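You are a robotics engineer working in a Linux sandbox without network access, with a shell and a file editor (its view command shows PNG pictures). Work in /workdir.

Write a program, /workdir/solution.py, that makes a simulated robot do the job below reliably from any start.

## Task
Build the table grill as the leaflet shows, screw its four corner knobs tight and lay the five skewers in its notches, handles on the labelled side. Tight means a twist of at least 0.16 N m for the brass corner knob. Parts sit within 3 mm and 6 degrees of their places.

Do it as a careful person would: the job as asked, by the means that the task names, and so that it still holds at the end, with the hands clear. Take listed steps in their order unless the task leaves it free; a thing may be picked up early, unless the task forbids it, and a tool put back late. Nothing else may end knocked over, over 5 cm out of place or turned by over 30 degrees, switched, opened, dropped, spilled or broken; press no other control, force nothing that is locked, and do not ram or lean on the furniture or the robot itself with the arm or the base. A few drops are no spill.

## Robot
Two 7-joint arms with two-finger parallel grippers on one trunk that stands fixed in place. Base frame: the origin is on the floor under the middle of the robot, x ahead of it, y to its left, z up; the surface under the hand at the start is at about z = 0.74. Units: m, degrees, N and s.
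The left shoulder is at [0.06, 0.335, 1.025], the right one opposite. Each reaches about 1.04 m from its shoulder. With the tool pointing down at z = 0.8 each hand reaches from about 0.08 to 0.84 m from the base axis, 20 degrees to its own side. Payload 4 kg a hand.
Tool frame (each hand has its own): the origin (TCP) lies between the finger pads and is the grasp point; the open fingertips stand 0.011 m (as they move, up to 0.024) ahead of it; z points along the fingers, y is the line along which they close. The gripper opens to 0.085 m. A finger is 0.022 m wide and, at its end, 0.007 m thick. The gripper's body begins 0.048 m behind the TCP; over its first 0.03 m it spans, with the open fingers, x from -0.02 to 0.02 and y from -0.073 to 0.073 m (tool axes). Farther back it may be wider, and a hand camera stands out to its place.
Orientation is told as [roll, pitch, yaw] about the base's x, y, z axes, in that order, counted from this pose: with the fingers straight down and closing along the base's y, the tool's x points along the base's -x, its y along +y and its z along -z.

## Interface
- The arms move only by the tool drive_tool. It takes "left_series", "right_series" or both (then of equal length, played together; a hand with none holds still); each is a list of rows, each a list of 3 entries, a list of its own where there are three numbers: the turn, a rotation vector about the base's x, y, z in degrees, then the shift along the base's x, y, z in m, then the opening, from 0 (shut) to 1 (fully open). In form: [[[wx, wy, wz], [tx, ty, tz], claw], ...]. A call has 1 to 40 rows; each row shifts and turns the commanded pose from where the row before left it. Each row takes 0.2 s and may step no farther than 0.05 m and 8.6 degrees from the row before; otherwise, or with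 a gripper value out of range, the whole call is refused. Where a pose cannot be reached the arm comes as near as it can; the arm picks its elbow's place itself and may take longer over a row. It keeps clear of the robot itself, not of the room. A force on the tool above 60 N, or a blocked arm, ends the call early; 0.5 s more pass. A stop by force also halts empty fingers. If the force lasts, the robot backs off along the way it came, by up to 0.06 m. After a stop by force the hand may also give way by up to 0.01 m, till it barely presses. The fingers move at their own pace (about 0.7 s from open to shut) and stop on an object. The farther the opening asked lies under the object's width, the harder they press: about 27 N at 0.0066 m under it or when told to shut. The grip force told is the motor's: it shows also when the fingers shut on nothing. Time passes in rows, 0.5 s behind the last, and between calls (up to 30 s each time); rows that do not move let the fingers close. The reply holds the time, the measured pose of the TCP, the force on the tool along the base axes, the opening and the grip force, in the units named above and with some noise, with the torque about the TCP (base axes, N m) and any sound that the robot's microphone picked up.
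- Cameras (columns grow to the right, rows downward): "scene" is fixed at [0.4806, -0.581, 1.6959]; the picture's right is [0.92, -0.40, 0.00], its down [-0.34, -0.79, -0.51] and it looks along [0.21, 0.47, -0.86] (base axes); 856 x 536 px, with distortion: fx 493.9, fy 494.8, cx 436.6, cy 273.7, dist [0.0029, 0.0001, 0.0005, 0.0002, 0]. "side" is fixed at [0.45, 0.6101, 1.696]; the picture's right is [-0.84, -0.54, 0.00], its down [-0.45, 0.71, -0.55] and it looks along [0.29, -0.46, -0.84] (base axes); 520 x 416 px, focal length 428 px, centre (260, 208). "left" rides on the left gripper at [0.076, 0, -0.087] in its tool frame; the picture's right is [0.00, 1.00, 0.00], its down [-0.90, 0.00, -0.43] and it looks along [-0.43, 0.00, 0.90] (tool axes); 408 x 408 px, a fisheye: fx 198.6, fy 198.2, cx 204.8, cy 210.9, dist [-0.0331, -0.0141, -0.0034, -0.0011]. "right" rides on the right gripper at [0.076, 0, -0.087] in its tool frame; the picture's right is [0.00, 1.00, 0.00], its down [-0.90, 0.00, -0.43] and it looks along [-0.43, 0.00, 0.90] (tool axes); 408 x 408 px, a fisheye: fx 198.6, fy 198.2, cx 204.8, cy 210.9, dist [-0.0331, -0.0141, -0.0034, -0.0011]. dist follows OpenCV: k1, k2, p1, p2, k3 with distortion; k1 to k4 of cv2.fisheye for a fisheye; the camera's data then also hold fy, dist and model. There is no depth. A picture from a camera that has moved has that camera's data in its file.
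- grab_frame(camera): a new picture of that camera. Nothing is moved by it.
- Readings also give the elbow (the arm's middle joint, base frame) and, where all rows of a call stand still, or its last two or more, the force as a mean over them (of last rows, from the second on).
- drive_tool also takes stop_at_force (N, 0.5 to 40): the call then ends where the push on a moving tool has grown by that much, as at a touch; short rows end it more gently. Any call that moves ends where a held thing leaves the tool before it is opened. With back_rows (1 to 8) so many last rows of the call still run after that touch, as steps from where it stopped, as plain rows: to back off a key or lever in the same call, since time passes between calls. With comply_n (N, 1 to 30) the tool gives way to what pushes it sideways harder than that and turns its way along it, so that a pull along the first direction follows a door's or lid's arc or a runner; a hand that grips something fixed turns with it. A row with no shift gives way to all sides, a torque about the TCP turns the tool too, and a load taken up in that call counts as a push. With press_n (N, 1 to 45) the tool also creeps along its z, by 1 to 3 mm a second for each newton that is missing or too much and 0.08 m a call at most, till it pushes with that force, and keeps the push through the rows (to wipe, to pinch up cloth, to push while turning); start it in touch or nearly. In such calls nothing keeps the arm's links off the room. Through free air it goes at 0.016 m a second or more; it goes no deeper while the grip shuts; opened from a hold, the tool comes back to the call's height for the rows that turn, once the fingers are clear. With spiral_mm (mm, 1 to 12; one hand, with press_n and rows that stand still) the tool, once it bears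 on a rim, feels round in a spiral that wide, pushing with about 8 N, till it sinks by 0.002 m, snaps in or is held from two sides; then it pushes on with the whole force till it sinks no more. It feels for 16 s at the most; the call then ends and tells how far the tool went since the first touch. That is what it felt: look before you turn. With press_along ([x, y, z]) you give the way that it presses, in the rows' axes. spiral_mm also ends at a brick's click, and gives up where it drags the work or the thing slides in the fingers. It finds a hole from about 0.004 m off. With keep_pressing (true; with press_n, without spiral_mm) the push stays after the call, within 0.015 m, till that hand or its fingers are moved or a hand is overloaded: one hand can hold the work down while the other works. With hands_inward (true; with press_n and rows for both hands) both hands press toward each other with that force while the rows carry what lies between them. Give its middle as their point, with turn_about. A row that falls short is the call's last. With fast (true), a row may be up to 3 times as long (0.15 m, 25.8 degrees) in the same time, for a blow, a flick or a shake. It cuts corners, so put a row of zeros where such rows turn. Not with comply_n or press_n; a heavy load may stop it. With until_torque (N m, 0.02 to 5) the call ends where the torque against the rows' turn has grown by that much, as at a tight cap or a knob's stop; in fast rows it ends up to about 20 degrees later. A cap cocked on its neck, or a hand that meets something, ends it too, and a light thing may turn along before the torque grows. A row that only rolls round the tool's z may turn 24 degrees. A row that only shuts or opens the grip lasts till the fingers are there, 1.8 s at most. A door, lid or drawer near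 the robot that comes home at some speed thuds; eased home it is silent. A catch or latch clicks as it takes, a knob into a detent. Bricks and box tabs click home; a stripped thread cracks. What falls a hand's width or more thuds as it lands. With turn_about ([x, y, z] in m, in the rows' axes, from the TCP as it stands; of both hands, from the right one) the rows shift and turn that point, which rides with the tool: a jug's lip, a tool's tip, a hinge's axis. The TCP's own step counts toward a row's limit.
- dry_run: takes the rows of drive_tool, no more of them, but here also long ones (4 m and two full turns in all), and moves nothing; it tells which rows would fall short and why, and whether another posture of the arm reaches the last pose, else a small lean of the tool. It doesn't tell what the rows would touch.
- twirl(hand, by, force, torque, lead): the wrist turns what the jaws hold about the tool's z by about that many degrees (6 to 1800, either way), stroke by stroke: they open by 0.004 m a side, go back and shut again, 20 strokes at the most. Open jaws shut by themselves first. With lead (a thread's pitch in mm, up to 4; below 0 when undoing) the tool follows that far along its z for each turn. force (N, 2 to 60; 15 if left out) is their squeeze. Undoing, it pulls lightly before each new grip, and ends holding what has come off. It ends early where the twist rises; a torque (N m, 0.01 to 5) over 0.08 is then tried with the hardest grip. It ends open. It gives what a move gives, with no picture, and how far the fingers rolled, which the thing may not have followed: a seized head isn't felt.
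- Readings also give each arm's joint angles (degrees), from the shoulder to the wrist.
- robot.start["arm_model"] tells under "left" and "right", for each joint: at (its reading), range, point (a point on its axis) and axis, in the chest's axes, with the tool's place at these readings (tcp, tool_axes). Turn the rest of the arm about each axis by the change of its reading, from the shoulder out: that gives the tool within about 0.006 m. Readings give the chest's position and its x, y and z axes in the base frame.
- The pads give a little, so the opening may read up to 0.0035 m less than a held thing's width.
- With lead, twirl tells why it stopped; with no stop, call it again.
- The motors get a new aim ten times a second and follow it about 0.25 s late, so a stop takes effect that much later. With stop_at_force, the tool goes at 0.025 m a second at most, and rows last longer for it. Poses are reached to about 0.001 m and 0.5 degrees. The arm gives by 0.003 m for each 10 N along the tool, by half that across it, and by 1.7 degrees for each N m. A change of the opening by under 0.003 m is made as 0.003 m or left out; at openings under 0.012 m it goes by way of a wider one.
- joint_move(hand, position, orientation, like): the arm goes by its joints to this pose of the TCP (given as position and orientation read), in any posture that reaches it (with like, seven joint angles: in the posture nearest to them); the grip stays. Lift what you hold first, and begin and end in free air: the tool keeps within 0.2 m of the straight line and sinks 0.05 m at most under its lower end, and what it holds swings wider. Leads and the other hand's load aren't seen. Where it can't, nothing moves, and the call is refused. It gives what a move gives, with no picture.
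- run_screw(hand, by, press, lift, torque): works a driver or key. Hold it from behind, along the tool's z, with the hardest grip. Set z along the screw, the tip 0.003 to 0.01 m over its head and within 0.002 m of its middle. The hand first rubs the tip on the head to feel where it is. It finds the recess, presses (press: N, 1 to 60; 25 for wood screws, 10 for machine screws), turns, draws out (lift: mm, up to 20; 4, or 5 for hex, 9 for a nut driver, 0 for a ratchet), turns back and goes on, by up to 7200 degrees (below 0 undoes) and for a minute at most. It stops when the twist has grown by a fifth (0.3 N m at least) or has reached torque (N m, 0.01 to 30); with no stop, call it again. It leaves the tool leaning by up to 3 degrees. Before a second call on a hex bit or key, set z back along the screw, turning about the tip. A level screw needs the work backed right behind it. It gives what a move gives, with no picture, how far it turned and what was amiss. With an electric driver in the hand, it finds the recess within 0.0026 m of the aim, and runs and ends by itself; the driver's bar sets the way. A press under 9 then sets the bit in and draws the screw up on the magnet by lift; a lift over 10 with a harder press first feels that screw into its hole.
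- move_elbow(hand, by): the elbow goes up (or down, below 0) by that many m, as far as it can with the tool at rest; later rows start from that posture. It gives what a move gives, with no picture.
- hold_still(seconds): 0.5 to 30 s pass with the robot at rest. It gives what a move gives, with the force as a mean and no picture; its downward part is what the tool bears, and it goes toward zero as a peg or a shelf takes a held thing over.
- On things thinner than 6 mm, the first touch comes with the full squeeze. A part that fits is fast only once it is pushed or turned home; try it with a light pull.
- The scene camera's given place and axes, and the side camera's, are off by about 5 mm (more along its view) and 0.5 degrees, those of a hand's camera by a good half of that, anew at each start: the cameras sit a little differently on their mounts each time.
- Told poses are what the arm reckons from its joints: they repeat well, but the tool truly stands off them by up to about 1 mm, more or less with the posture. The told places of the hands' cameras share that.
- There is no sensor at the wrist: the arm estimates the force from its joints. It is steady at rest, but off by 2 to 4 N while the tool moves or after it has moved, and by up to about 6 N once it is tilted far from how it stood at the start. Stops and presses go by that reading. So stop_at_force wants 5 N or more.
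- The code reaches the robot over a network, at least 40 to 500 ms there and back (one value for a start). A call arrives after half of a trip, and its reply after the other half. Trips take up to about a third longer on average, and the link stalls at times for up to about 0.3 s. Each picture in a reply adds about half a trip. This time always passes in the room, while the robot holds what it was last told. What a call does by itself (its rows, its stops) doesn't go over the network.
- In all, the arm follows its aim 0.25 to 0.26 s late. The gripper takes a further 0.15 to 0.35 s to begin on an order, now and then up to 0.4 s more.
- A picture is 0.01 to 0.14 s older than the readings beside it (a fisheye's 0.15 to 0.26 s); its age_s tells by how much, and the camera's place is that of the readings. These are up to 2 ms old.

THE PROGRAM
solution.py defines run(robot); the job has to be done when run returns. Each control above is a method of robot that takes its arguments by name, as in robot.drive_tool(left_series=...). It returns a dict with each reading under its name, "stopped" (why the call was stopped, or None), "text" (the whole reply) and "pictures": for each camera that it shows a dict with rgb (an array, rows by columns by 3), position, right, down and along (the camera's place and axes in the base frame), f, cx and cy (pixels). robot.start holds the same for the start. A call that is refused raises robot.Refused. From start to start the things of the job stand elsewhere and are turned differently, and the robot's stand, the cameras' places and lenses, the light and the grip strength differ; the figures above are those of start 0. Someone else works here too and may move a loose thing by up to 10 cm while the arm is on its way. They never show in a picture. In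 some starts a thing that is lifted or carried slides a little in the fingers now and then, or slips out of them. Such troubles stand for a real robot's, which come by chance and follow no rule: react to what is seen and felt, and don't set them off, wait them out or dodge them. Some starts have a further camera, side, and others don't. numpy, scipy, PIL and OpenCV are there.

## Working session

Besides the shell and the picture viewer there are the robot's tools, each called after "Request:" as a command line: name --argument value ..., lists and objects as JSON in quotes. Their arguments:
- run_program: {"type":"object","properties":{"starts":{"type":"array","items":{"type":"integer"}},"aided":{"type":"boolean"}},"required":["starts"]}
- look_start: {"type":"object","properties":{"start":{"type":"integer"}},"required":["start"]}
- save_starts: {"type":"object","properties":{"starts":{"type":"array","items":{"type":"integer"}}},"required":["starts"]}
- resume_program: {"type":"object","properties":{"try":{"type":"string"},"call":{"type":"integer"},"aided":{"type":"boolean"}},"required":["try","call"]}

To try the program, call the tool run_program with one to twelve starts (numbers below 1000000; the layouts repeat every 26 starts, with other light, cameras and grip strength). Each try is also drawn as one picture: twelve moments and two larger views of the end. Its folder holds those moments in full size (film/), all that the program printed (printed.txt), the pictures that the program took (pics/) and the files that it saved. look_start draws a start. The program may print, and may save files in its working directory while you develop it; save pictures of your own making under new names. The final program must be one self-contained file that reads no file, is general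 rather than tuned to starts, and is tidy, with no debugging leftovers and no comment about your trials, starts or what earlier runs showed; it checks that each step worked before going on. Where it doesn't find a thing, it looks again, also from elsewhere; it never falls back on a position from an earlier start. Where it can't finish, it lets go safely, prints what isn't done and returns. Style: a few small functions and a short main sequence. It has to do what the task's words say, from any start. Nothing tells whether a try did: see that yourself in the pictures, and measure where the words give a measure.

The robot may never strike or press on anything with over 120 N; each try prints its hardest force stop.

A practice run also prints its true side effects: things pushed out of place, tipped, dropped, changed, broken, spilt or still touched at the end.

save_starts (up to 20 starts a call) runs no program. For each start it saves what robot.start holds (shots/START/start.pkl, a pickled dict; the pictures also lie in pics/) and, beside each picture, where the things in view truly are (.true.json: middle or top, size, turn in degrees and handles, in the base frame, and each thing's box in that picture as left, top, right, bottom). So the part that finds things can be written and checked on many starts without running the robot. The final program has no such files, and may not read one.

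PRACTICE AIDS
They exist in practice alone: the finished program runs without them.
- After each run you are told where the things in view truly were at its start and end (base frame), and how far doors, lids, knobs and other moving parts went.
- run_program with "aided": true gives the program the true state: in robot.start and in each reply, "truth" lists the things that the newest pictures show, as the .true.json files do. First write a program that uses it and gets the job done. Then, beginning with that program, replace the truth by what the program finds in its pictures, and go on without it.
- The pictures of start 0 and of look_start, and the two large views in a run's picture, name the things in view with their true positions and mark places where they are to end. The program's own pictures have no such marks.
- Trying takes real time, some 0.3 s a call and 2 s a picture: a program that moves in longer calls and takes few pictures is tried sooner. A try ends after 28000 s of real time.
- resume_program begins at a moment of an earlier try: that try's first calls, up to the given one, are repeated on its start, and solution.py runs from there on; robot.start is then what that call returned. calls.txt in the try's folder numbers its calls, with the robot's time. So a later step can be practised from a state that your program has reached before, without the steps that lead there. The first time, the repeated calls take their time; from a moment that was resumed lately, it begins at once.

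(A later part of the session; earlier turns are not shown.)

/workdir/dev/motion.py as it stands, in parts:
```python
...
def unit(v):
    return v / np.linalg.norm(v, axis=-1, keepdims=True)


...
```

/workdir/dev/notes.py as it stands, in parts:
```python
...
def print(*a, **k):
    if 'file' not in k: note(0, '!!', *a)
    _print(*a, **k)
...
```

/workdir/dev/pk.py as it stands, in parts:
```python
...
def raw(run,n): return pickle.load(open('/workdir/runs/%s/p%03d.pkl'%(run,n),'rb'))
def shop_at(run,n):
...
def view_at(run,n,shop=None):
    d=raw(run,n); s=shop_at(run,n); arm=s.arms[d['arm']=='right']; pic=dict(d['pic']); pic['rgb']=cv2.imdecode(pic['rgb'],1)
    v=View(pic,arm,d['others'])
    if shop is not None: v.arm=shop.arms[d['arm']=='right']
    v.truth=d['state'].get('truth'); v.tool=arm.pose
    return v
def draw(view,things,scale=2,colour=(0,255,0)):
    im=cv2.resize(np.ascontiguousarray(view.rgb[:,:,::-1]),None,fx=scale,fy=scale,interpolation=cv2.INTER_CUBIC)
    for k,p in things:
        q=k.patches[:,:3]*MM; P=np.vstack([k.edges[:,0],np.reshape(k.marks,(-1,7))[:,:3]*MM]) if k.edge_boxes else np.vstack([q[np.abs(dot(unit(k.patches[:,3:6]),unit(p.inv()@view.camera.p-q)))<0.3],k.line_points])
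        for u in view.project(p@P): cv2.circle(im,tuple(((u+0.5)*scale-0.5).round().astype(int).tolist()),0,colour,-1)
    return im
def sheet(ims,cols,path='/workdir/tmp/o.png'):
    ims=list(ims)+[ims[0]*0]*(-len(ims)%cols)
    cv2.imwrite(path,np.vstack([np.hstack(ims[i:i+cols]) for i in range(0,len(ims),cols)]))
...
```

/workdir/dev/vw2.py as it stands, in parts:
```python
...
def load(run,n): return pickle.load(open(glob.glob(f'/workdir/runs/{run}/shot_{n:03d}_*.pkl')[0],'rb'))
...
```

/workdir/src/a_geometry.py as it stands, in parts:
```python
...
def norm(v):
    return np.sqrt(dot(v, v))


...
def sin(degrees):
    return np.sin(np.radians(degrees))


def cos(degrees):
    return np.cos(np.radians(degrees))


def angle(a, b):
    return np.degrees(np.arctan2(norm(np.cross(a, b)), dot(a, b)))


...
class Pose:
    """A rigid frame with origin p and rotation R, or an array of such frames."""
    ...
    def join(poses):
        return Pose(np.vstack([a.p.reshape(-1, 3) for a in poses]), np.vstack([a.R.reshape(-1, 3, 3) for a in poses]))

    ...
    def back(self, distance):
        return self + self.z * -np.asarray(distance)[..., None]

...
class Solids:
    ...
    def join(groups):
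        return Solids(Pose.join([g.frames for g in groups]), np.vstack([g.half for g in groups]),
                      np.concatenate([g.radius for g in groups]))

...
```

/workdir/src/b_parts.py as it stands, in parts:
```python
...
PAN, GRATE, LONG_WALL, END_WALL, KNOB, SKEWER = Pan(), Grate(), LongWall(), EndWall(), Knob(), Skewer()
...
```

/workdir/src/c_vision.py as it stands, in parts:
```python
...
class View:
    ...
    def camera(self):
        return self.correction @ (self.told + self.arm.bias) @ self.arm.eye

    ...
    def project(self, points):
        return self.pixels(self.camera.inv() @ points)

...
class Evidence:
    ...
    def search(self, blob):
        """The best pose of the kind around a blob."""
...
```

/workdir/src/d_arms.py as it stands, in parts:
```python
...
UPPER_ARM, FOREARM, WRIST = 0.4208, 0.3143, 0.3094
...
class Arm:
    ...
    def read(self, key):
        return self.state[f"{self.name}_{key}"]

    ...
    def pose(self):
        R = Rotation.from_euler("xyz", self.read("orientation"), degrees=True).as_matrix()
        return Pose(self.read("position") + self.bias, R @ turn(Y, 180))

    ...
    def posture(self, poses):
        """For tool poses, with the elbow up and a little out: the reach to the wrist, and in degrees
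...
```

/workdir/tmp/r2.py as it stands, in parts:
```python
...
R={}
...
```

```bash
cd /workdir; for s in 13 15 20; do echo == $s; grep -E "tighten|stroke|turned" runs/022_start$s/log.txt | awk '{print}' | cut -c1-110 | awk '/tighten/{print; n=0; next} {n++; if (n%4==1 || /turned/) print}'; done
```

```text
== 13
 795 c129 p96 tighten left 45 10
 814 c129 p96   stroke False 0.0239 [0.07, -0.17, -0.05] [-0.8, -2.8, 1.3] 
 850 c129 p96   stroke False 0.0239 [0.23, -0.3, 0.07] [3.2, -3.7, 0.7] 
 885 c130 p96   stroke False 0.0239 [0.12, -0.21, 0.06] [-0.6, -1.5, 0.6] 
 920 c130 p96   stroke False 0.0239 [0.29, -0.2, -0.02] [-1.2, -1.4, 0.8] 
 955 c130 p96   stroke False 0.0235 [0.14, -0.27, -0.04] [-0.6, -1.1, 3.0] 
 993 c130 p96   stroke False 0.0231 [0.36, -0.11, -0.02] [3.7, -3.5, 0.8] [(0.863, -168.0, 0)]
1067 c130 p96 turned 2104
1157 c156 p106 tighten right 45 16
1183 c156 p106   stroke False 0.0239 [-0.06, 0.28, -0.03] [0.8, 1.8, 1.4] 
1218 c156 p106   stroke False 0.0239 [-0.07, -0.24, 0.09] [2.3, 1.6, -0.8] 
1255 c157 p106   stroke False 0.0231 [-0.14, 0.13, 0.0] [2.7, 2.4, 0.6] 
1291 c157 p106   stroke False 0.0231 [0.03, 0.12, 0.19] [-0.5, 0.9, 0.4] 
1329 c157 p106   stroke False 0.0231 [-0.24, -0.01, 0.1] [-0.5, 3.8, -0.3] 
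1366 c157 p106   stroke False 0.0231 [0.1, -0.16, 0.0] [-2.2, 1.8, -0.7] [(0.863, -160.0, 0)]
1426 c157 p106   stroke True 0.0231 [0.02, 0.18, 0.05] [1.8, 1.4, -0.7] [(0.862, -83.0, 0)]
1449 c157 p106 turned 2165
1539 c177 p116 tighten left 60 0
1560 c177 p116   stroke False 0.0235 [0.25, -0.03, -0.21] [-1.8, -1.3, 1.7] 
1596 c177 p116   stroke False 0.0231 [0.31, -0.08, -0.15] [-0.5, -4.5, 1.2] 
1633 c177 p116   stroke False 0.0231 [0.09, -0.19, -0.16] [-0.8, -2.3, 0.2] 
1669 c177 p116   stroke False 0.0231 [0.2, 0.24, -0.08] [1.8, -1.6, -1.0] 
1711 c178 p116   stroke False 0.0231 [0.1, 0.07, -0.13] [0.0, -1.2, 0.7] [(0.863, -75.0, 0)]
1748 c178 p116 turned 2156
1816 c191 p124 tighten right 60 0
1838 c191 p124   stroke False 0.0235 [-0.25, 0.02, 0.07] [-1.5, 3.8, -0.5] 
1874 c191 p124   stroke False 0.0231 [-0.15, -0.04, -0.08] [2.3, 1.5, -1.0] 
1909 c191 p124   stroke False 0.0231 [-0.06, 0.01, 0.07] [-2.7, 2.5, -0.3] 
1947 c191 p124   stroke False 0.0231 [-0.16, -0.05, 0.02] [2.3, 2.0, -0.7] 
1989 c192 p124   stroke False 0.0231 [-0.23, 0.01, 0.13] [-0.1, 2.0, 0.5] [(0.863, -155.0, 0)]
2035 c192 p124 turned 2181
== 15
1125 c192 p157 tighten left 45 5
1147 c192 p157   stroke False 0.0231 [0.01, 0.29, -0.03] [0.8, 1.2, -2.0] 
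1177 c192 p157   stroke False 0.0231 [0.07, 0.16, 0.01] [-0.5, 0.2, 0.0] 
1206 c192 p157   stroke False 0.0231 [-0.19, 0.13, -0.23] [3.4, 2.8, 1.1] 
1235 c193 p157   stroke False 0.0231 [-0.1, 0.25, -0.05] [0.5, 2.6, 1.6] 
1267 c193 p157   stroke False 0.0231 [0.31, 0.25, -0.05] [-3.8, 0.8, 4.4] 
1299 c193 p157   stroke False 0.0231 [-0.12, 0.32, -0.03] [-4.1, 5.5, 6.2] [(0.863, -148.0, 0)]
1349 c193 p157 turned 2155
1411 c214 p165 tighten left 30 24
1435 c214 p165   stroke False 0.0235 [-0.28, 0.05, -0.11] [5.9, -3.8, 1.4] 
1465 c215 p165   stroke False 0.0231 [-0.13, 0.35, -0.18] [5.2, -2.6, 1.1] 
1495 c215 p165   stroke False 0.0231 [-0.1, 0.02, -0.11] [3.3, -2.6, 2.1] 
1525 c215 p165   stroke False 0.0231 [-0.08, 0.19, -0.04] [4.8, -5.4, -0.2] 
1555 c215 p165   stroke False 0.0231 [0.01, 0.06, -0.1] [2.0, -4.2, 2.5] 
1584 c215 p165   stroke False 0.0231 [-0.05, 0.05, -0.18] [-0.7, -0.9, 1.8] 
1614 c215 p165   stroke False 0.0231 [0.04, 0.08, -0.17] [2.7, -4.5, 1.2] 
1643 c215 p165   stroke False 0.0231 [-0.14, 0.03, -0.12] [-1.1, -2.6, 3.6] 
1676 c215 p165   stroke False 0.0231 [-0.04, -0.08, -0.12] [4.1, -5.1, 0.6] [(0.863, 27.0, 0)]
1707 c215 p165   stroke True 0.0235 [0.01, 0.09, 0.09] [0.8, -1.5, 1.0] [(0.862, -136.0, 0)]
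1729 c215 p165 turned 2176
1790 c228 p173 tighten left 60 0
1808 c228 p173   stroke False 0.0231 [0.22, -0.12, -0.15] [0.1, -2.3, 1.3] 
1838 c228 p173   stroke False 0.0231 [-0.25, 0.05, -0.11] [1.1, -1.4, 2.0] 
1870 c228 p173   stroke False 0.0231 [-0.27, -0.09, -0.06] [2.9, -2.5, -0.4] 
1901 c228 p173   stroke False 0.0231 [-0.12, 0.05, -0.01] [2.8, -2.8, 1.9] 
1936 c228 p173   stroke False 0.0231 [-0.19, -0.05, -0.18] [2.3, -1.4, 1.1] [(0.863, -63.0, 0)]
1969 c229 p173 turned 2147
2041 c250 p183 tighten left 60 0
2066 c251 p183   stroke False 0.0239 [0.14, 0.02, -0.15] [0.5, 0.7, 4.0] 
2098 c251 p183   stroke False 0.0235 [0.12, 0.16, -0.04] [1.8, 1.5, 2.0] 
2130 c251 p183   stroke False 0.0231 [-0.04, -0.06, -0.03] [0.1, 2.5, 0.8] 
2160 c251 p183   stroke False 0.0231 [-0.19, 0.27, -0.09] [1.4, 2.6, 1.8] 
2197 c251 p183   stroke False 0.0231 [0.07, 0.26, -0.04] [-2.3, 5.5, 5.0] [(0.863, 36.0, 0)]
2238 c251 p183 turned 2184
== 20
 596 c129 p92 tighten left 45 16
 614 c129 p92   stroke False 0.0235 [0.54, -0.01, 0.22] [-4.1, -0.1, 0.1] 
 645 c129 p92   stroke False 0.0232 [0.42, -0.09, 0.15] [-6.9, 2.6, 1.0] 
 676 c129 p92   stroke False 0.0232 [0.66, -0.15, 0.13] [-7.1, 2.1, 1.1] 
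 709 c129 p92   stroke False 0.0232 [0.68, 0.0, 0.2] [-7.3, 2.9, -0.2] 
 741 c129 p92   stroke False 0.0232 [0.66, 0.01, -0.02] [-7.9, 5.7, 1.6] 
 773 c129 p92   stroke False 0.0232 [0.64, 0.06, 0.17] [-6.0, 2.5, 4.1] [(0.863, -112.0, 0)]
 836 c129 p92   stroke True 0.0232 [0.35, 0.0, -0.14] [0.0, 0.2, -0.2] [(0.862, -6.0, 0)]
 855 c129 p92 turned 2075
 931 c155 p100 tighten right 45 16
 953 c156 p100   stroke False 0.0235 [0.14, -0.2, -0.01] [-1.6, 1.1, 0.1] 
 984 c156 p100   stroke False 0.0232 [-0.04, -0.04, -0.33] [0.2, -0.6, 3.0] 
1016 c156 p100   stroke False 0.0232 [0.02, -0.11, -0.35] [-0.5, -0.8, 0.6] 
1047 c156 p100   stroke False 0.0232 [0.16, -0.38, -0.22] [1.9, -0.4, 0.0] 
1078 c156 p100   stroke False 0.0232 [0.2, -0.27, -0.1] [-1.7, -0.1, -1.7] 
1110 c156 p100   stroke True 0.0232 [-0.09, -0.33, -0.26] [-0.5, -1.8, 1.5] [(0.863, -160.0, 0)]
1175 c156 p100   stroke True 0.0232 [0.03, -0.04, -0.61] [0.5, -1.0, 0.6] [(0.862, -134.0, 0)]
1194 c156 p100 turned 2094
1321 c200 p116 tighten left 60 0
1344 c200 p116   stroke False 0.0232 [0.55, -0.1, 0.0] [-0.5, -4.3, 0.4] 
1375 c201 p116   stroke False 0.0232 [0.41, -0.03, 0.05] [2.5, -3.4, -0.3] 
1406 c201 p116   stroke False 0.0232 [0.29, -0.27, 0.01] [-2.6, -3.5, 1.7] 
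1438 c201 p116   stroke False 0.0232 [0.48, -0.25, 0.01] [1.0, -3.9, 1.4] 
1473 c201 p116   stroke False 0.0232 [0.44, 0.14, 0.1] [3.1, -4.4, -0.7] [(0.863, -156.0, 0)]
1504 c201 p116 turned 2144
1630 c233 p131 !! Not done: fitting knob 4, tightening knob 4, fitting skewer 1, fitting skewer 2, fitting ske
```

```bash
cd /workdir && for d in runs/019_* runs/02[0-2]_*; do [ -f $d/log.txt ] || continue; echo "== $d picks $(grep -c ' gap ' $d/log.txt) end $(tail -1 $d/log.txt | cut -c1-5)"; python3 - "$d" <<'E'
import sys,re
L=open(sys.argv[1]+'/log.txt').read().split('\n'); kind=None; out=[]; n=0
for i,l in enumerate(L):
    m=re.search(r'plan (\w+( wall)?) ',l)
    if m: kind=m.group(1)
    if ' gap ' in l: n+=1; tp=l.split()[0]
    if ' slid ' in l and kind!='knob':
        v=[float(x) for x in re.findall(r'-?\d+\.?\d*',l.split('slid')[1])][:6]
        if max(abs(v[2]),abs(v[4]),abs(v[0])*0.7)>2.4: out.append('#%d %s slid x%.0f z%.0f r%.0f'%(n,kind,v[0],v[2],v[4]))
    if 'slipped' in l: out.append('#%d %s SLIP +%ds'%(n,kind,int(l.split()[0])-int(tp)))
print('   ','; '.join(out))
E
done
```

```text
== runs/019_start1 picks 14 end  933 
    #4 long wall slid x2 z-5 r3
== runs/019_start11 picks 6 end  687 
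    #6 end wall slid x3 z-8 r-2
== runs/019_start18 picks 13 end 1214 
    #2 grate slid x3 z-0 r-7; #5 end wall slid x0 z-1 r3
== runs/019_start19 picks 12 end  926 
    #2 grate slid x2 z-6 r-0; #3 long wall slid x3 z-6 r4; #3 long wall slid x1 z-2 r3; #6 end wall slid x4 z-5 r-2; #7 end wall slid x0 z-3 r-0
== runs/019_start2 picks 0 end    5 
    
== runs/019_start7 picks 2 end  217 
    #2 grate slid x4 z-1 r-9
== runs/020_start0 picks 14 end  650 
    
== runs/020_start1 picks 20 end  548 
    
== runs/020_start11 picks 3 end  244 
    
== runs/020_start18 picks 13 end  902 
    #1 long wall slid x-3 z3 r0; #4 skewer slid x-0 z-3 r3; #5 skewer slid x-2 z-2 r3; #6 skewer slid x-2 z0 r4; #6 skewer slid x-0 z-0 r-3; #7 skewer slid x-2 z0 r4; #8 skewer slid x-2 z1 r2; #8 skewer slid x-1 z-1 r3; #9 skewer slid x-2 z-0 r5; #9 skewer slid x0 z0 r4
== runs/020_start4 picks 2 end  163 
    
== runs/020_start7 picks 15 end 1104 
    #3 skewer slid x-1 z-2 r5; #4 skewer slid x-2 z-0 r3; #7 skewer slid x1 z3 r-5; #9 skewer slid x0 z1 r3; #13 skewer slid x-2 z1 r3
== runs/021_start1 picks 9 end 1389 
    #2 grate slid x1 z-4 r0; #3 long wall slid x-1 z-3 r0
== runs/021_start14 picks 14 end 2470 
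    #3 grate slid x-3 z-5 r1; #3 grate slid x9 z-0 r0; #6 long wall slid x-0 z-10 r1
== runs/021_start18 picks 4 end  388 
    
== runs/021_start2 picks 16 end 2210 
    #7 end wall slid x0 z-2 r-0
== runs/021_start24 picks 2 end  197 
    
== runs/021_start7 picks 5 end  590 
    #1 grate slid x3 z-6 r-0
== runs/022_start1 picks 11 end 1760 
    #3 long wall slid x1 z-5 r4; #4 long wall slid x2 z-23 r6; #4 long wall SLIP +102s; #5 long wall slid x2 z-9 r0; #6 end wall slid x1 z-4 r-0; #7 end wall slid x2 z-10 r-1; #9 knob SLIP +3s
== runs/022_start13 picks 17 end 2471 
    #8 end wall slid x1 z-3 r0
== runs/022_start15 picks 21 end 3286 
    #5 long wall slid x3 z-8 r2; #7 end wall slid x0 z-4 r-0; #15 skewer SLIP +5s; #16 skewer slid x5 z-1 r0; #17 skewer SLIP +6s; #18 skewer slid x-1 z3 r-1; #19 skewer slid x-0 z-1 r6; #19 skewer slid x-3 z1 r6; #19 skewer slid x-2 z-1 r6; #21 skewer SLIP +6s
== runs/022_start20 picks 11 end 1630 
    #3 long wall slid x0 z-2 r-0; #9 knob SLIP +4s
== runs/022_start24 picks 10 end  778 
    
== runs/022_start6 picks 12 end 1455 
    #2 grate slid x4 z-2 r-10; #9 knob SLIP +34s; #10 knob SLIP +4s; #11 knob SLIP +4s; #12 knob SLIP +14s
```

```bash
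cd /workdir && python3 dev/lg.py 022_start15 2238 2700 | cut -c1-170 | head -70
```

```text
2238 p183 turned 2184
2240 p183 plan skewer left 0.5 True [ 605. -121. 761.] lean 12 slant 0 
2250 p185 elbow left [0.24, -0.0118, 1.191]
2266 p186 !! While fitting skewer 1: the skewer has slipped from the hand.
2275 p189 plan skewer left 0.1 True [575. 79. 842.] lean 0 slant 0 
2311 p194 slid [-0.9 -0.2 -1.5 -0. -1.2 -0.3] 0.63
2311 p194 held skewer [682. 229. 862.] err [ 2.5 -1.6 -0.3] yaw 0.4 tilt 0.9/57.0
2316 p196 slid [ 5.1 -0.9 -0.6 -0. 0.1 0.1] 0.73
2321 p198 slid [ 0.6 -0.6 -0.7 -0. -0.6 -0.5] 0.71
2321 p198 held skewer [681. 230. 862.] err [-3.7 -2. -0.5] yaw -0.7 tilt 0.9/58.0
2340 p201 misfit skewer 0.84
2340 p201 plan skewer left 0.7 True [ 605. -166. 760.] lean 12 slant 0 
2368 p204 !! While fitting skewer 2: the skewer has slipped from the hand.
2374 p207 plan skewer left 0.1 True [575. 81. 843.] lean 0 slant 0 
2384 p209 refined 0.67 0.71 skewer [660. 46. 847.] err [-2.9 -0.5 -1.5] yaw 4.9 tilt 3.7/50.0
2384 p209 plan skewer left 0.1 True [572. 80. 840.] lean 0 slant 0 
2387 p210 refined 0.73 0.82 skewer [663. 44. 846.] err [-0.3 -1.9 -2.3] yaw 4.1 tilt 2.7/50.0
2407 p212 slid [-0.9 -0.4 3.2 -0. -1. -0.3] 0.81
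2407 p212 held skewer [685. 186. 867.] err [ 1.9 -1.6 3.9] yaw 0.5 tilt 0.7/56.0
2411 p214 held skewer [683. 185. 861.] err [ 2.3 -0.8 2.8] yaw -1.9 tilt 1.0/56.0
2416 p216 held skewer [683. 185. 862.] err [ 2.2 -1.7 3.1] yaw 0.0 tilt 0.3/56.0
2436 p219 plan skewer right 1.2 True [ 605. -210. 760.] lean 12 slant 0 
2470 p224 slid [-0.3 -0.1 -0.8 -0. 5.6 0.2] 1.13
2474 p226 slid [-2.8 -0.2 1.4 -0. 6.4 0.4] 1.15
2480 p228 slid [-1.9 0. -0.6 0. 6. 0.9] 1.19
2494 p231 plan skewer right 0.6 True [ 605. -254. 761.] lean 0 slant 0 
2577 p242 !! While fitting skewer 5: the skewer has slipped from the hand.
2590 p245 found skewer [728. 262. 847.] err [40.5 30.3 4.6] yaw -25.6 tilt 4.7/90.0
2590 p245 plan skewer left 0.7 True [697. 173. 854.] lean 12 slant 0 
2599 p247 gone skewer 0.02 -0.05 [697. 173. 854.]
2599 p247 !! While fitting skewer 5: the skewer is not where it was.
```

```bash
cd /workdir && cat > tmp/fin.py <<'E'
import sys,pickle,glob,numpy as np
np.set_printoptions(precision=1,suppress=True,linewidth=200)
for run in sys.argv[1:]:
    fs=sorted(glob.glob(f'/workdir/runs/{run}/p*.pkl')); pan=None; seen={}
    for f in fs[-60:]:
        t=pickle.load(open(f,'rb'))['state'].get('truth') or []
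        p=[x for x in t if 'pan' in x['name']]
        if p: pan=p[0]
        if pan is None: continue
        a=np.radians((pan['yaw']-90+90)%180-90 if True else 0); R=np.array([[np.cos(a),np.sin(a),0],[-np.sin(a),np.cos(a),0],[0,0,1]])
        for x in t:
            if 'skewer' in x['name']:
                q=R@(np.array(x['centre'])-np.r_[pan['centre'][:2],0.74])*1000
                if abs(q[2]-102)<8 and abs(q[0])<40: seen[round(q[1]/44)]=(q,x['yaw']-pan['yaw'],x['tilt'])
    print(run,pan and (pan['centre'],pan['yaw']))
    for k,v in sorted(seen.items()): print('  ',k,v[0]-(-20.7,44*k,102),v[1:])
E
python3 tmp/fin.py 022_start13 022_start15 021_start14 021_start2 020_start18 020_start7 020_start0; python3 - <<'E'
import json
for t in json.load(open('/workdir/shots/0/pics/000_scene.true.json')) if False else []: print(t)
E
ls shots/0 shots/0/pics
```

```text
022_start13 ([0.705, 0.035, 0.801], -90.0)
   -2 [-1.3  0.  -0. ] (0.0, 0)
   -1 [-0.3 -1.  -0. ] (0.0, 0)
   0 [-1.3  0.  -0. ] (0.0, 0)
   1 [-1.3 -1.  -0. ] (0.0, 0)
   2 [-0.3 -1.  -0. ] (0.0, 0)
022_start15 ([0.705, 0.143, 0.801], -89.0)
   -1 [-0.1  0.4 -0. ] (0.0, 0)
   0 [ 1.7  0.3 -0. ] (1.0, 0)
   1 [-2.5  0.4 -0. ] (267.0, 90)
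   2 [ 3.3  1.3 -0. ] (267.0, 90)
021_start14 ([0.706, 0.135, 0.801], -90.0)
021_start2 ([0.706, -0.066, 0.801], -90.0)
   -1 [-1.3  1.  -0. ] (0.0, 0)
   0 [-1.3  0.  -0. ] (0.0, 0)
   1 [-1.3  0.  -0. ] (0.0, 0)
   2 [-1.3  0.  -0. ] (0.0, 0)
020_start18 ([0.705, -0.015, 0.801], -90.0)
   -2 [-1.3  0.  -0. ] (0.0, 0)
   -1 [ 0.7 -1.  -0. ] (0.0, 0)
   0 [ 1.7  0.  -0. ] (0.0, 0)
   1 [-0.3  0.  -0. ] (0.0, 0)
   2 [ 0.7  0.  -0. ] (0.0, 0)
020_start7 ([0.756, -0.016, 0.801], -71.0)
   -2 [-0.7  1.2 -0. ] (0.0, 0)
   -1 [-6.8 13.3  2. ] (19.0, 2)
   0 [-0.5 -0.1 -0. ] (0.0, 0)
   1 [-0.1  0.2 -0. ] (0.0, 0)
   2 [-0.6  0.8 -0. ] (0.0, 0)
020_start0 ([0.705, 0.035, 0.801], -90.0)
shots/0:
pics
start.pkl

shots/0/pics:
000_left.json
000_left.png
000_left.true.json
000_right.json
000_right.png
000_right.true.json
000_scene.json
000_scene.png
000_scene.true.json
000_side.json
000_side.png
000_side.true.json
```

```bash
cd /workdir && cat > tmp/kz.py <<'E'
import sys; sys.argv=sys.argv[:1]+sys.argv[1:]
exec(open('/workdir/dev/pk.py').read().split("if __name__")[0])
def crop(v,things,c,half=40,sc=5,dr=True):
    im=draw(v,things if dr else [],sc); u=((v.project(c)+0.5)*sc).astype(int); im=cv2.copyMakeBorder(im,*[half*sc]*4,0)
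    return im[u[1]:u[1]+2*half*sc,u[0]:u[0]+2*half*sc]
if __name__=='__main__':
    run=sys.argv[1]; ims=[]
    for n in map(int,sys.argv[2:]):
        v=view_at(run,n); s=shop_at(run,n); t=[t for t in s.things if t.held or False]
        held=[t for t in s.things if t.kind is KNOB and t.pose.p[2]>0.865][0]
        tr=min([x for x in v.truth if 'knob' in x['name']],key=lambda x:norm(x['centre']-held.middle))
        P=Pose(np.array(tr['centre'])-0.01175*Z); print(n,v.arm.name,(held.middle-tr['centre'])*1000, norm(v.camera.p-P.p))
        ims+=[crop(v,[(KNOB,P)],held.middle,dr=False),crop(v,[(KNOB,P)],held.middle)]
    sheet(ims,4)
E
python3 tmp/kz.py 022_start13 90 91 100 101; grep -n -E "turned|twirl" runs/022_start6/log.txt | head -4; sed -n 360,367p runs/022_start6/log.txt
```

```text
90 left [-0.9 -0.7  0.3] 0.14046137936397657
91 right [-0.9 -0.7  0.3] 0.23149719396284654
100 right [ 0.  -0.3  1.8] 0.1429068153117739
101 left [ 0.  -0.3  1.8] 0.23310279789754124
358: 821 c144 p108   twirl None 40.0 [(0.863, 76.0, 0)]
360: 842 c144 p108   twirl None 40.0 [(0.863, -8.0, 0)]
362: 863 c144 p108   twirl None 40.0 [(0.863, -67.0, 0)]
364: 885 c144 p108   twirl None 40.0 [(0.863, -106.0, 0)]
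 842 c144 p108   twirl None 40.0 [(0.863, -8.0, 0)]
 854 c144 p108   stroke True 0.0240 [0.18, -0.4, -0.16] [-2.5, 1.8, 0.1] [(0.863, -24.0, 0)]
 863 c144 p108   twirl None 40.0 [(0.863, -67.0, 0)]
 874 c144 p108   stroke True 0.0240 [0.33, 0.0, 0.01] [-0.7, -0.4, 2.5] [(0.863, -73.0, 0)]
 885 c144 p108   twirl None 40.0 [(0.863, -106.0, 0)]
 898 c144 p108   stroke True 0.0232 [0.33, -0.08, -0.01] [-1.7, -0.2, -1.3] [(0.862, -173.0, 0)]
 915 c144 p108   twirl the twist at the wrist rose to the torque asked for 11.0 [(0.862, 160.0, 0)]
 920 c144 p108 turned 1967
```

View /workdir/tmp/o.png

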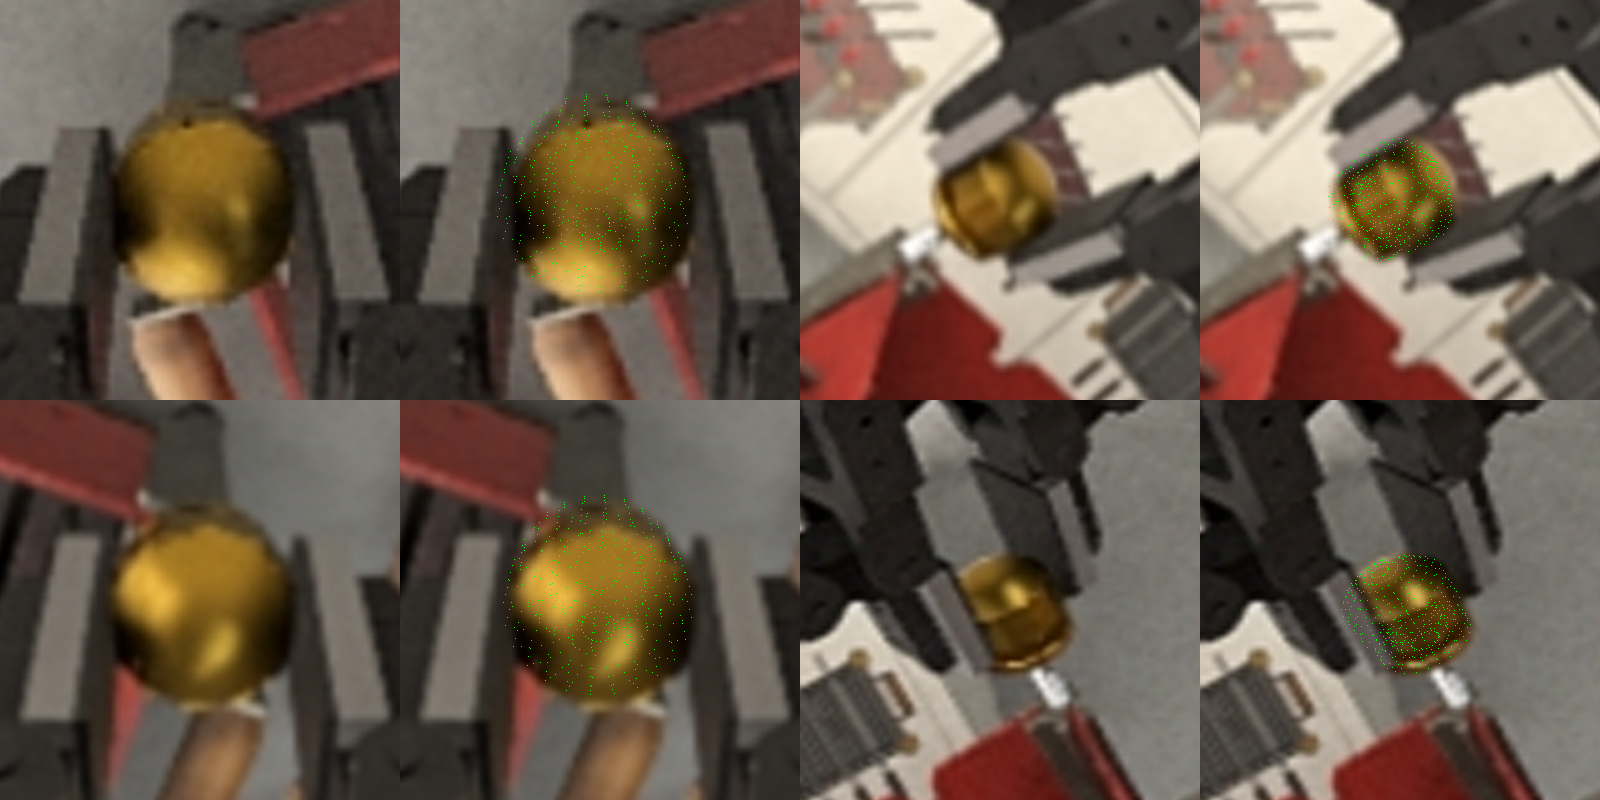

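```bash
cd /workdir && grep -n "stuck" runs/022_start24/log.txt | head -3 | cut -c1-420; n=$(grep -n "stuck" runs/022_start24/log.txt | head -1 | cut -d: -f1); sed -n "$((n-32)),$((n+4))p" runs/022_start24/log.txt | cut -c1-220; grep -h -c elbow runs/022_*/log.txt; grep -h "stuck" runs/022_start13/log.txt runs/022_start15/log.txt runs/022_start20/log.txt runs/021*/log.txt | cut -c1-330 | head -12
```

```text
319: 731 c142 p103 stuck right None [0.7081, 0.036, 0.9995] [1.2, 28.9, -172.8] [60.4, 72.7, 108.6, 54.7, 92.9, -86.0, -175.3] [-0.2, 1.1, -1.3] time: 730.8 left_position: [0.4207, 0.4505, 1.0506] left_orientation: [0.0, 0.1, 179.8] left_force: [2.3, -0.1, -0.4] left_ft_torque: [0.22, 0.44, -0.11] left_finger_gap: 0.0 left_grip_force: 17.9 left_joint angles: [-2.9, 10.2, 19.1, 94.7, -3.5, 75.5, 22.7] left_elbow: [0.1
321: 732 c142 p103 stuck right None [0.708, 0.0363, 0.9997] [1.3, 28.9, -172.7] [60.4, 72.7, 108.6, 54.6, 92.9, -86.0, -175.3] [-0.6, 1.0, -1.5] time: 731.6 left_position: [0.4207, 0.4505, 1.0507] left_orientation: [0.0, 0.1, 179.8] left_force: [2.3, -0.1, -0.5] left_ft_torque: [0.21, 0.43, -0.1] left_finger_gap: 0.0 left_grip_force: 17.8 left_joint angles: [-2.9, 10.2, 19.1, 94.7, -3.5, 75.5, 22.7] left_elbow: [0.13
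323: 733 c142 p103 stuck right None [0.7067, 0.0371, 1.0043] [1.3, 28.8, -172.7] [60.0, 73.5, 111.7, 54.0, 90.4, -88.1, -175.7] [-0.3, 2.5, -1.9] time: 732.9 left_position: [0.4207, 0.4505, 1.0507] left_orientation: [0.0, 0.1, 179.8] left_force: [2.3, -0.1, -0.5] left_ft_torque: [0.21, 0.44, -0.11] left_finger_gap: 0.0 left_grip_force: 17.4 left_joint angles: [-2.9, 10.2, 19.1, 94.7, -3.5, 75.5, 22.7] left_elbow: [0.
 656 c132 p97     merits end wall 0 1.00 0.96 0.10 0.41 0.39 0.23 0.34 0.21 0.63 0.41
 656 c132 p97   refined 1.00 1.03 end wall [ 747. -164.  816.] err [-0.9  0.3  0.6] yaw 0.0 tilt 0.7/1.0
 656 c132 p97 misfit end wall 0.37
 656 c132 p97     shut in? skewer 0.3
 656 c132 p97     shut in? skewer 1.0
 656 c134 p97 plan end wall right 6.3 False [ 852. -539.  759.] lean 15 slant 0 [ 890. -529.  741.]
 656 c134 p97     travel right 2 1 0.004
 663 c134 p98     travel right 2 1 0.000
 667 c135 p99     merits end wall 0 1.27 1.23 0.34 1.23 1.23 0.83 0.90 1.24 1.24 0.47
 667 c135 p99   refined 1.27 1.20 end wall [ 845. -543.  747.] err [-0.5  0.3  0.2] yaw 0.2 tilt 59.1/59.0
 667 c137 p99 plan end wall right 5.8 False [ 852. -540.  759.] lean 15 slant 0 [ 612. -546.  741.]
 667 c137 p99     travel right 3 2 0.000
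 675 c138 p100     merits end wall 0 1.23 1.18 0.39 0.75 0.73 0.49 0.76 0.80 0.49 0.39
 675 c138 p100   refined 1.23 1.16 end wall [ 845. -543.  747.] err [-0.7  0.2  0.4] yaw 0.2 tilt 58.7/59.0
 683 c138 p100   gap 0.002 short [-0.4  0.3 -0.5 -0.1  0.3  0.2]
 685 c138 p100     travel right 2 1 -0.001
 689 c138 p100   elbow right [0.0111, -0.748, 1.042]
 699 c139 p100     shut in? skewer 0.3
 699 c139 p100     shut in? skewer 1.0
 699 c139 p100 plan end wall right 3.2 True [ 582. -544.  759.] lean 30 slant 39 
 699 c139 p100     travel right 1 1 0.000
 703 c139 p100   elbow right [0.4489, -0.2678, 1.1739]
 704 c139 p101     travel right 1 0 -0.004
 708 c139 p101   elbow right [0.3851, -0.0928, 1.1477]
 710 c140 p102     merits end wall 0 1.21 1.18 0.54 1.18 1.06 0.76 0.79 1.18 1.18 0.48
 710 c140 p102   refined 1.21 1.17 end wall [ 577. -544.  747.] err [ 0.6 -0.4 -0.1] yaw 0.1 tilt 59.2/59.0
 710 c140 p102 plan end wall right 3.2 True [ 584. -545.  759.] lean 30 slant 39 
 710 c140 p102     travel right 3 1 0.003
 715 c142 p103     merits end wall 0 1.24 1.20 0.39 1.16 0.66 0.62 0.83 0.90 0.53 0.49
 715 c142 p103   refined 1.24 1.32 end wall [ 577. -545.  747.] err [ 0.5 -0.7 -0.2] yaw 0.2 tilt 59.1/59.0
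 723 c142 p103   gap 0.0129 short [0.4 0.5 0.5 0.1 0.1 0. ]
 725 c142 p103     travel right 2 2 0.000
 731 c142 p103 stuck right None [0.7081, 0.036, 0.9995] [1.2, 28.9, -172.8] [60.4, 72.7, 108.6, 54.7, 92.9, -86.0, -175.3] [-0.2, 1.1, -1.3] time: 730.8 left_position: [0.4207, 0.4505, 1.0506] left_orientation: [0.0, 0.1
 731 c142 p103     travel right 1 0 0.000
 732 c142 p103 stuck right None [0.708, 0.0363, 0.9997] [1.3, 28.9, -172.7] [60.4, 72.7, 108.6, 54.6, 92.9, -86.0, -175.3] [-0.6, 1.0, -1.5] time: 731.6 left_position: [0.4207, 0.4505, 1.0507] left_orientation: [0.0, 0.1
 732 c142 p103 !! While fitting end wall 2: joint_move was refused: it found no way there; nothing moved.
 733 c142 p103 stuck right None [0.7067, 0.0371, 1.0043] [1.3, 28.8, -172.7] [60.0, 73.5, 111.7, 54.0, 90.4, -88.1, -175.7] [-0.3, 2.5, -1.9] time: 732.9 left_position: [0.4207, 0.4505, 1.0507] left_orientation: [0.0, 0.
2
10
10
3
33
17
  88 c  5 p18 stuck left None [0.6415, 0.0323, 0.9179] [-3.3, 26.8, 169.5] [175.3, -67.2, 93.3, 84.9, 93.4, 82.8, -71.5] [-0.7, -0.7, 1.2] time: 88.4 left_position: [0.6415, 0.0323, 0.9179] left_orientation: [-3.3, 26.8, 169.5] left_force: [-0.7, -0.7, 1.2] left_ft_torque: [0.08, 0.11, -0.05] left_finger_gap: 0.0 left_grip_force
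  90 c  5 p18 stuck left None [0.6419, 0.0331, 0.9177] [-3.4, 26.9, 170.0] [175.4, -67.1, 93.5, 84.7, 93.4, 82.9, -71.9] [-0.8, -1.5, 1.1] time: 89.5 left_position: [0.6419, 0.0331, 0.9177] left_orientation: [-3.4, 26.9, 170.0] left_force: [-0.8, -1.5, 1.1] left_ft_torque: [0.16, 0.04, -0.03] left_finger_gap: 0.0 left_grip_force
 190 c 38 p35 stuck left stopped in row 5 (left hand): the arm was blocked; the commanded pose is now the measured one [0.8704, 0.4965, 0.7861] [1.8, 21.0, -171.4] [-17.9, 77.8, -30.6, 23.6, 29.2, 60.7, -1.9] [0.3, 0.4, -4.2] time: 189.7 left_position: [0.8704, 0.4965, 0.7861] left_orientation: [1.8, 21.0, -171.4] left_force: [0
2157 c133 p259 stuck left None [0.5389, 0.2904, 0.9567] [-12.7, 21.4, 113.4] [-38.6, 88.3, -130.7, 109.0, -90.4, -107.7, 175.3] [0.4, 0.0, -1.3] time: 2156.9 left_position: [0.5389, 0.2904, 0.9567] left_orientation: [-12.7, 21.4, 113.4] left_force: [0.4, 0.0, -1.3] left_ft_torque: [-0.02, 0.08, -0.11] left_finger_gap: 0.0 left_g
2337 c146 p304 stuck left None [0.5378, 0.291, 0.9572] [-12.9, 21.4, 113.0] [-35.3, 91.5, -135.8, 109.2, -87.9, -114.0, 175.4] [0.7, 1.3, -1.7] time: 2336.7 left_position: [0.5378, 0.291, 0.9572] left_orientation: [-12.9, 21.4, 113.0] left_force: [0.7, 1.3, -1.7] left_ft_torque: [-0.01, 0.25, -0.13] left_finger_gap: 0.0 left_gri
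```

```bash
cd /workdir && cat > tmp/jt.py <<'E'
import sys
exec(open('/workdir/dev/pk.py').read().split("if __name__")[0])
run=sys.argv[1]
for n in range(int(sys.argv[2]),int(sys.argv[3])+1):
    try: s=shop_at(run,n)
    except FileNotFoundError: break
    a=s.arms[raw(run,n)['arm']=='right']
    way = unit(a.pose.back(WRIST).p - a.shoulder)
    print(n,a.name,'t%.0f'%a.state['time'],np.round(a.read('joint angles')).astype(int),'posture',np.round([a.posture(a.pose)[0]*1000,*a.posture(a.pose)[1:]]),'swivel %.0f'%angle(np.cross(way, a.read("elbow") - a.shoulder), np.cross(way, Z + 0.2 * a.side * Y)),np.round(a.pose.p*1000),np.round(a.pose.z,2).tolist())
E
python3 tmp/jt.py 022_start24 60 110; cat dev/motion.py | head -60; python3 - <<'E'
import pickle
d=pickle.load(open('/workdir/shots/0/start.pkl','rb'))
import json; print(json.dumps(d['arm_model'],default=lambda o:o.tolist())[:2500])
E
```

```text
60 left t436 [ 67  55  45 105 -20 -23   0] posture [465.  48. 131.   9.] swivel 43 [696.   7. 903.] [0.9, -0.1, -0.42]
61 right t446 [ -4  74 -52  30   8  69  70] posture [710.  72.  33. -48.] swivel 40 [787. -41. 918.] [0.1, 0.69, -0.71]
62 left t446 [ 67  55  45 105 -20 -23   1] posture [465.  48. 131.   9.] swivel 43 [696.   7. 903.] [0.9, -0.1, -0.42]
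63 left t454 [ 67  55  45 105 -20 -23   1] posture [465.  48. 131.   9.] swivel 43 [696.   7. 903.] [0.9, -0.1, -0.42]
64 right t461 [  6  56 -24  55   6  54 -22] posture [655.  55.   6.  23.] swivel 11 [732. -50. 891.] [0.2, 0.34, -0.92]
65 right t463 [ 30  61 -12  45  25  66 -16] posture [683.  66. -23.  -7.] swivel 3 [693.  33. 857.] [0.27, -0.06, -0.96]
66 left t472 [-15  50  -7  76 -27  52  55] posture [581.  50. -21.  29.] swivel 5 [677. 302. 844.] [0.17, -0.43, -0.89]
67 left t476 [28 58 16 53 15 74 39] posture [663.  80.  39.  66.] swivel 23 [698. 237. 872.] [0.1, 0.47, -0.88]
68 left t482 [ 16  47  16  70 -13  53   1] posture [609.  54.  17.  -2.] swivel 23 [705. 247. 870.] [0.2, 0.0, -0.98]
69 left t505 [22 58 -7 31 -5 88 74] posture [710.  88.  -1.  71.] swivel 2 [660.  -4. 949.] [-0.04, -0.19, -0.98]
70 right t505 [ 37  32 -22  94  51  51 -27] posture [507.  48. -46. -22.] swivel 6 [507.  22. 940.] [0.5, -0.05, -0.86]
71 left t513 [22 58 -7 35 -5 84 74] posture [703.  84.  -0.  72.] swivel 2 [661.  -2. 927.] [-0.04, -0.19, -0.98]
72 right t513 [ 37  32 -22  94  51  51 -27] posture [507.  48. -46. -22.] swivel 6 [507.  22. 940.] [0.5, -0.05, -0.86]
73 left t523 [22 58 -7 36 -5 83 74] posture [700.  83.  -1.  72.] swivel 2 [661.  -2. 919.] [-0.04, -0.19, -0.98]
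74 right t523 [ 37  32 -22  94  51  51 -27] posture [507.  48. -46. -22.] swivel 6 [507.  22. 940.] [0.5, -0.05, -0.86]
75 right t532 [ 37  32 -22  94  51  51 -27] posture [507.  48. -46. -22.] swivel 6 [507.  22. 940.] [0.5, -0.05, -0.86]
76 left t538 [37 54 10 46  4 80 29] posture [680.  82.  21.  42.] swivel 16 [633.  20. 909.] [0.11, 0.17, -0.98]
77 left t541 [ 15  45   8  81 -38  58 -11] posture [563.  52. -19. -44.] swivel 15 [587.  85. 858.] [-0.04, -0.44, -0.9]
78 left t552 [17 56 -4 42  3 82 80] posture [689.  83.  11.  87.] swivel 6 [684. 118. 908.] [-0.0, 0.0, -1.0]
79 right t552 [  7  51 -27  58  22  76  49] posture [645.  75. -11. -66.] swivel 12 [ 641. -133.  908.] [-0.0, -0.0, -1.0]
80 left t575 [18 58 -2 37  2 85 70] posture [699.  85.  11.  77.] swivel 6 [694. 111. 907.] [-0.0, 0.0, -1.0]
81 right t575 [  8  59 -27  40  23  85  64] posture [691.  84. -11. -79.] swivel 15 [ 694. -142.  909.] [-0.01, -0.0, -1.0]
82 right t582 [ 24  46 -28  82  36  52  57] posture [560.  48. -21. -88.] swivel 13 [541.  18. 848.] [0.2, 0.01, -0.98]
83 right t586 [  6  60 -28  63  -8  72   7] posture [630.  74.  22.   8.] swivel 14 [538.  -5. 836.] [-0.37, 0.41, -0.83]
84 right t592 [  48   64   19   40   -9   90 -141] posture [697.  92. -14. 137.] swivel 23 [534.  61. 842.] [-0.09, -0.24, -0.97]
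85 right t614 [ 15  49  -4  48   8  69 -21] posture [674.  70. -17.   8.] swivel 7 [ 743. -151.  958.] [0.25, -0.01, -0.97]
86 left t614 [ 21  45   3  66 -31  52  -3] posture [621.  49. -14. -27.] swivel 12 [679. -10. 943.] [0.2, -0.46, -0.87]
87 right t618 [ 15  50  -4  47   8  69 -20] posture [676.  70. -16.   8.] swivel 7 [ 745. -150.  959.] [0.25, 0.0, -0.97]
88 left t618 [ 21  45   3  66 -31  52  -3] posture [621.  49. -14. -27.] swivel 12 [679. -10. 943.] [0.2, -0.46, -0.87]
89 right t626 [ 15  51  -4  50   8  66 -20] posture [670.  67. -16.   8.] swivel 6 [ 745. -148.  936.] [0.25, 0.0, -0.97]
90 left t626 [ 21  45   3  66 -31  52  -3] posture [621.  49. -14. -27.] swivel 12 [679. -10. 943.] [0.2, -0.46, -0.87]
91 right t630 [ 15  51  -4  49   8  67 -20] posture [673.  68. -17.   8.] swivel 7 [ 746. -149.  936.] [0.24, -0.0, -0.97]
92 left t630 [ 21  45   3  66 -31  52  -3] posture [621.  49. -14. -27.] swivel 12 [679. -10. 943.] [0.2, -0.46, -0.87]
93 right t640 [ 15  51  -4  50   8  65 -20] posture [669.  66. -16.   8.] swivel 6 [ 746. -150.  929.] [0.25, 0.0, -0.97]
94 left t640 [ 21  45   3  66 -31  52  -3] posture [621.  49. -14. -27.] swivel 12 [679. -10. 943.] [0.2, -0.46, -0.87]
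95 left t648 [ 21  45   3  66 -31  52  -3] posture [621.  49. -14. -27.] swivel 12 [679. -10. 943.] [0.2, -0.46, -0.87]
96 right t654 [ 23  45   8  70   9  62 -48] posture [607.  66. -27.  34.] swivel 15 [ 647. -197.  890.] [0.12, -0.2, -0.97]
97 right t656 [ 26  55   6  48   1  64 -58] posture [676.  66. -18.  48.] swivel 13 [727. -60. 890.] [0.23, -0.0, -0.97]
98 right t663 [-18  65   0  38 -12  65 -39] posture [694.  64.   0.  45.] swivel 9 [ 797. -508.  841.] [0.27, 0.12, -0.96]
99 right t667 [-4 62  2 51 10 54 -3] posture [665.  56. -25. -14.] swivel 11 [ 784. -435.  798.] [0.21, -0.18, -0.96]
100 right t675 [-48  81 -29  39 -36  62   6] posture [688.  67.  58.  45.] swivel 22 [ 783. -593.  810.] [0.64, 0.59, -0.5]
101 right t704 [  11   68   82   77  113  -96 -175] posture [583.  65.  -6.  38.] swivel 82 [ 563. -509.  850.] [-0.07, 0.13, -0.99]
102 right t710 [  26   55   46   89  175  -61 -122] posture [535.  73. -41. -59.] swivel 47 [ 505. -471.  829.] [-0.28, -0.48, -0.83]
103 right t715 [-42  50   5  79 142 -68 -25] posture [ 569.   63.   27. -120.] swivel 11 [ 542. -579.  836.] [0.25, 0.48, -0.84]
import numpy as np
import cv2
from scipy.spatial.transform import Rotation

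X, Y, Z = np.eye(3)
TOOL_DOWN = np.diag([-1.0, 1.0, -1.0])
OPEN = 0.085


def vec(*values):
    return np.array(values, float)


def unit(v):
    return v / np.linalg.norm(v, axis=-1, keepdims=True)


def turn(axis, degrees):
    return Rotation.from_rotvec(np.asarray(axis, float) * np.radians(degrees)).as_matrix()


def rotvec(R):
    return Rotation.from_matrix(R).as_rotvec(degrees=True)


class Pose:
    """A rigid frame: rotation R and origin p."""

    def __init__(self, p=(0, 0, 0), R=np.eye(3)):
        self.p, self.R = np.array(p, float), np.array(R, float)

    def __matmul__(self, other):
        if isinstance(other, Pose):
            return Pose(self.p + self.R @ other.p, self.R @ other.R)
        return np.asarray(other, float) @ self.R.T + self.p

    def __add__(self, shift):
        return Pose(self.p + shift, self.R)

    def __sub__(self, shift):
        return Pose(self.p - shift, self.R)

    def inv(self):
        return Pose(-self.R.T @ self.p, self.R.T)

    def turned(self, axis, degrees, about=None):
        about = self.p if about is None else about
        Q = turn(axis, degrees)
        return Pose(about + Q @ (self.p - about), Q @ self.R)

    def at_height(self, z):
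        return Pose((self.p[0], self.p[1], z), self.R)


def tool(p, yaw=0.0, lean=0.0, toward=0.0):
    """Tool pose with the fingers leaning by `lean` degrees to the compass direction `toward`."""
    return Pose(p, turn(turn(Z, toward) @ -Y, lean) @ turn(Z, yaw) @ TOOL_DOWN)


def swing_twist(R):
{"left": {"at": [-1.67, 22.45, -43.95, 82.24, 15.52, 81.5, 137.72], "range": [[-175.0, 175.0], [-126.0, 126.0], [-175.0, 175.0], [2.0, 145.0], [-175.0, 175.0], [-117.0, 117.0], [-175.0, 175.0]], "point": [[0.06, 0.33, -0.1284], [0.0598, 0.3354, 0.0], [0.14, 0.3441, 0.1944], [0.2163, 0.3417, 0.3906], [0.3646, 0.1981, 0.3615], [0.4419, 0.1273, 0.3458], [0.4418, 0.1271, 0.1784]], "axis": [[0.0, 0.0, -1.0], [-0.0291, 0.9996, 0.0], [0.3817, 0.0111, 0.9242], [0.6202, 0.7383, -0.2651], [0.7306, -0.6667, -0.1476], [0.674, 0.7387, -0.0004], [-0.0001, -0.0005, -1.0]], "slides": [false, false, false, false, false, false, false], "tcp": [0.4418, 0.127, 0.0363], "tool_axes": [[-1.0, 0.0018, 0.0001], [0.0018, 1.0, -0.0005], [-0.0001, -0.0005, -1.0]]}, "right": {"at": [-22.79, 32.68, -62.1, 83.27, 28.88, 81.19, 140.1], "range": [[-175.0, 175.0], [-126.0, 126.0], [-175.0, 175.0], [2.0, 145.0], [-175.0, 175.0], [-117.0, 117.0], [-175.0, 175.0]], "point": [[0.06, -0.33, -0.1284], [0.0579, -0.335, 0.0], [0.1602, -0.3848, 0.1771], [0.2617, -0.4243, 0.3572], [0.4167, -0.2877, 0.3285], [0.4969, -0.2205, 0.3124], [0.4969, -0.2203, 0.1449]], "axis": [[0.0, 0.0, 1.0], [0.3874, 0.9219, 0.0], [-0.4978, 0.2092, -0.8417], [-0.5046, 0.7195, 0.4772], [-0.7589, -0.6332, 0.1522], [-0.6407, 0.7678, -0.0001], [-0.0008, -0.0005, 1.0]], "slides": [false, false, false, false, false, false, false], "tcp": [0.497, -0.2202, 0.0029], "tool_axes": [[-1.0, 0.0011, -0.0008], [0.0011, 1.0, 0.0005], [0.0008, 0.0005, -1.0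]]}}
```

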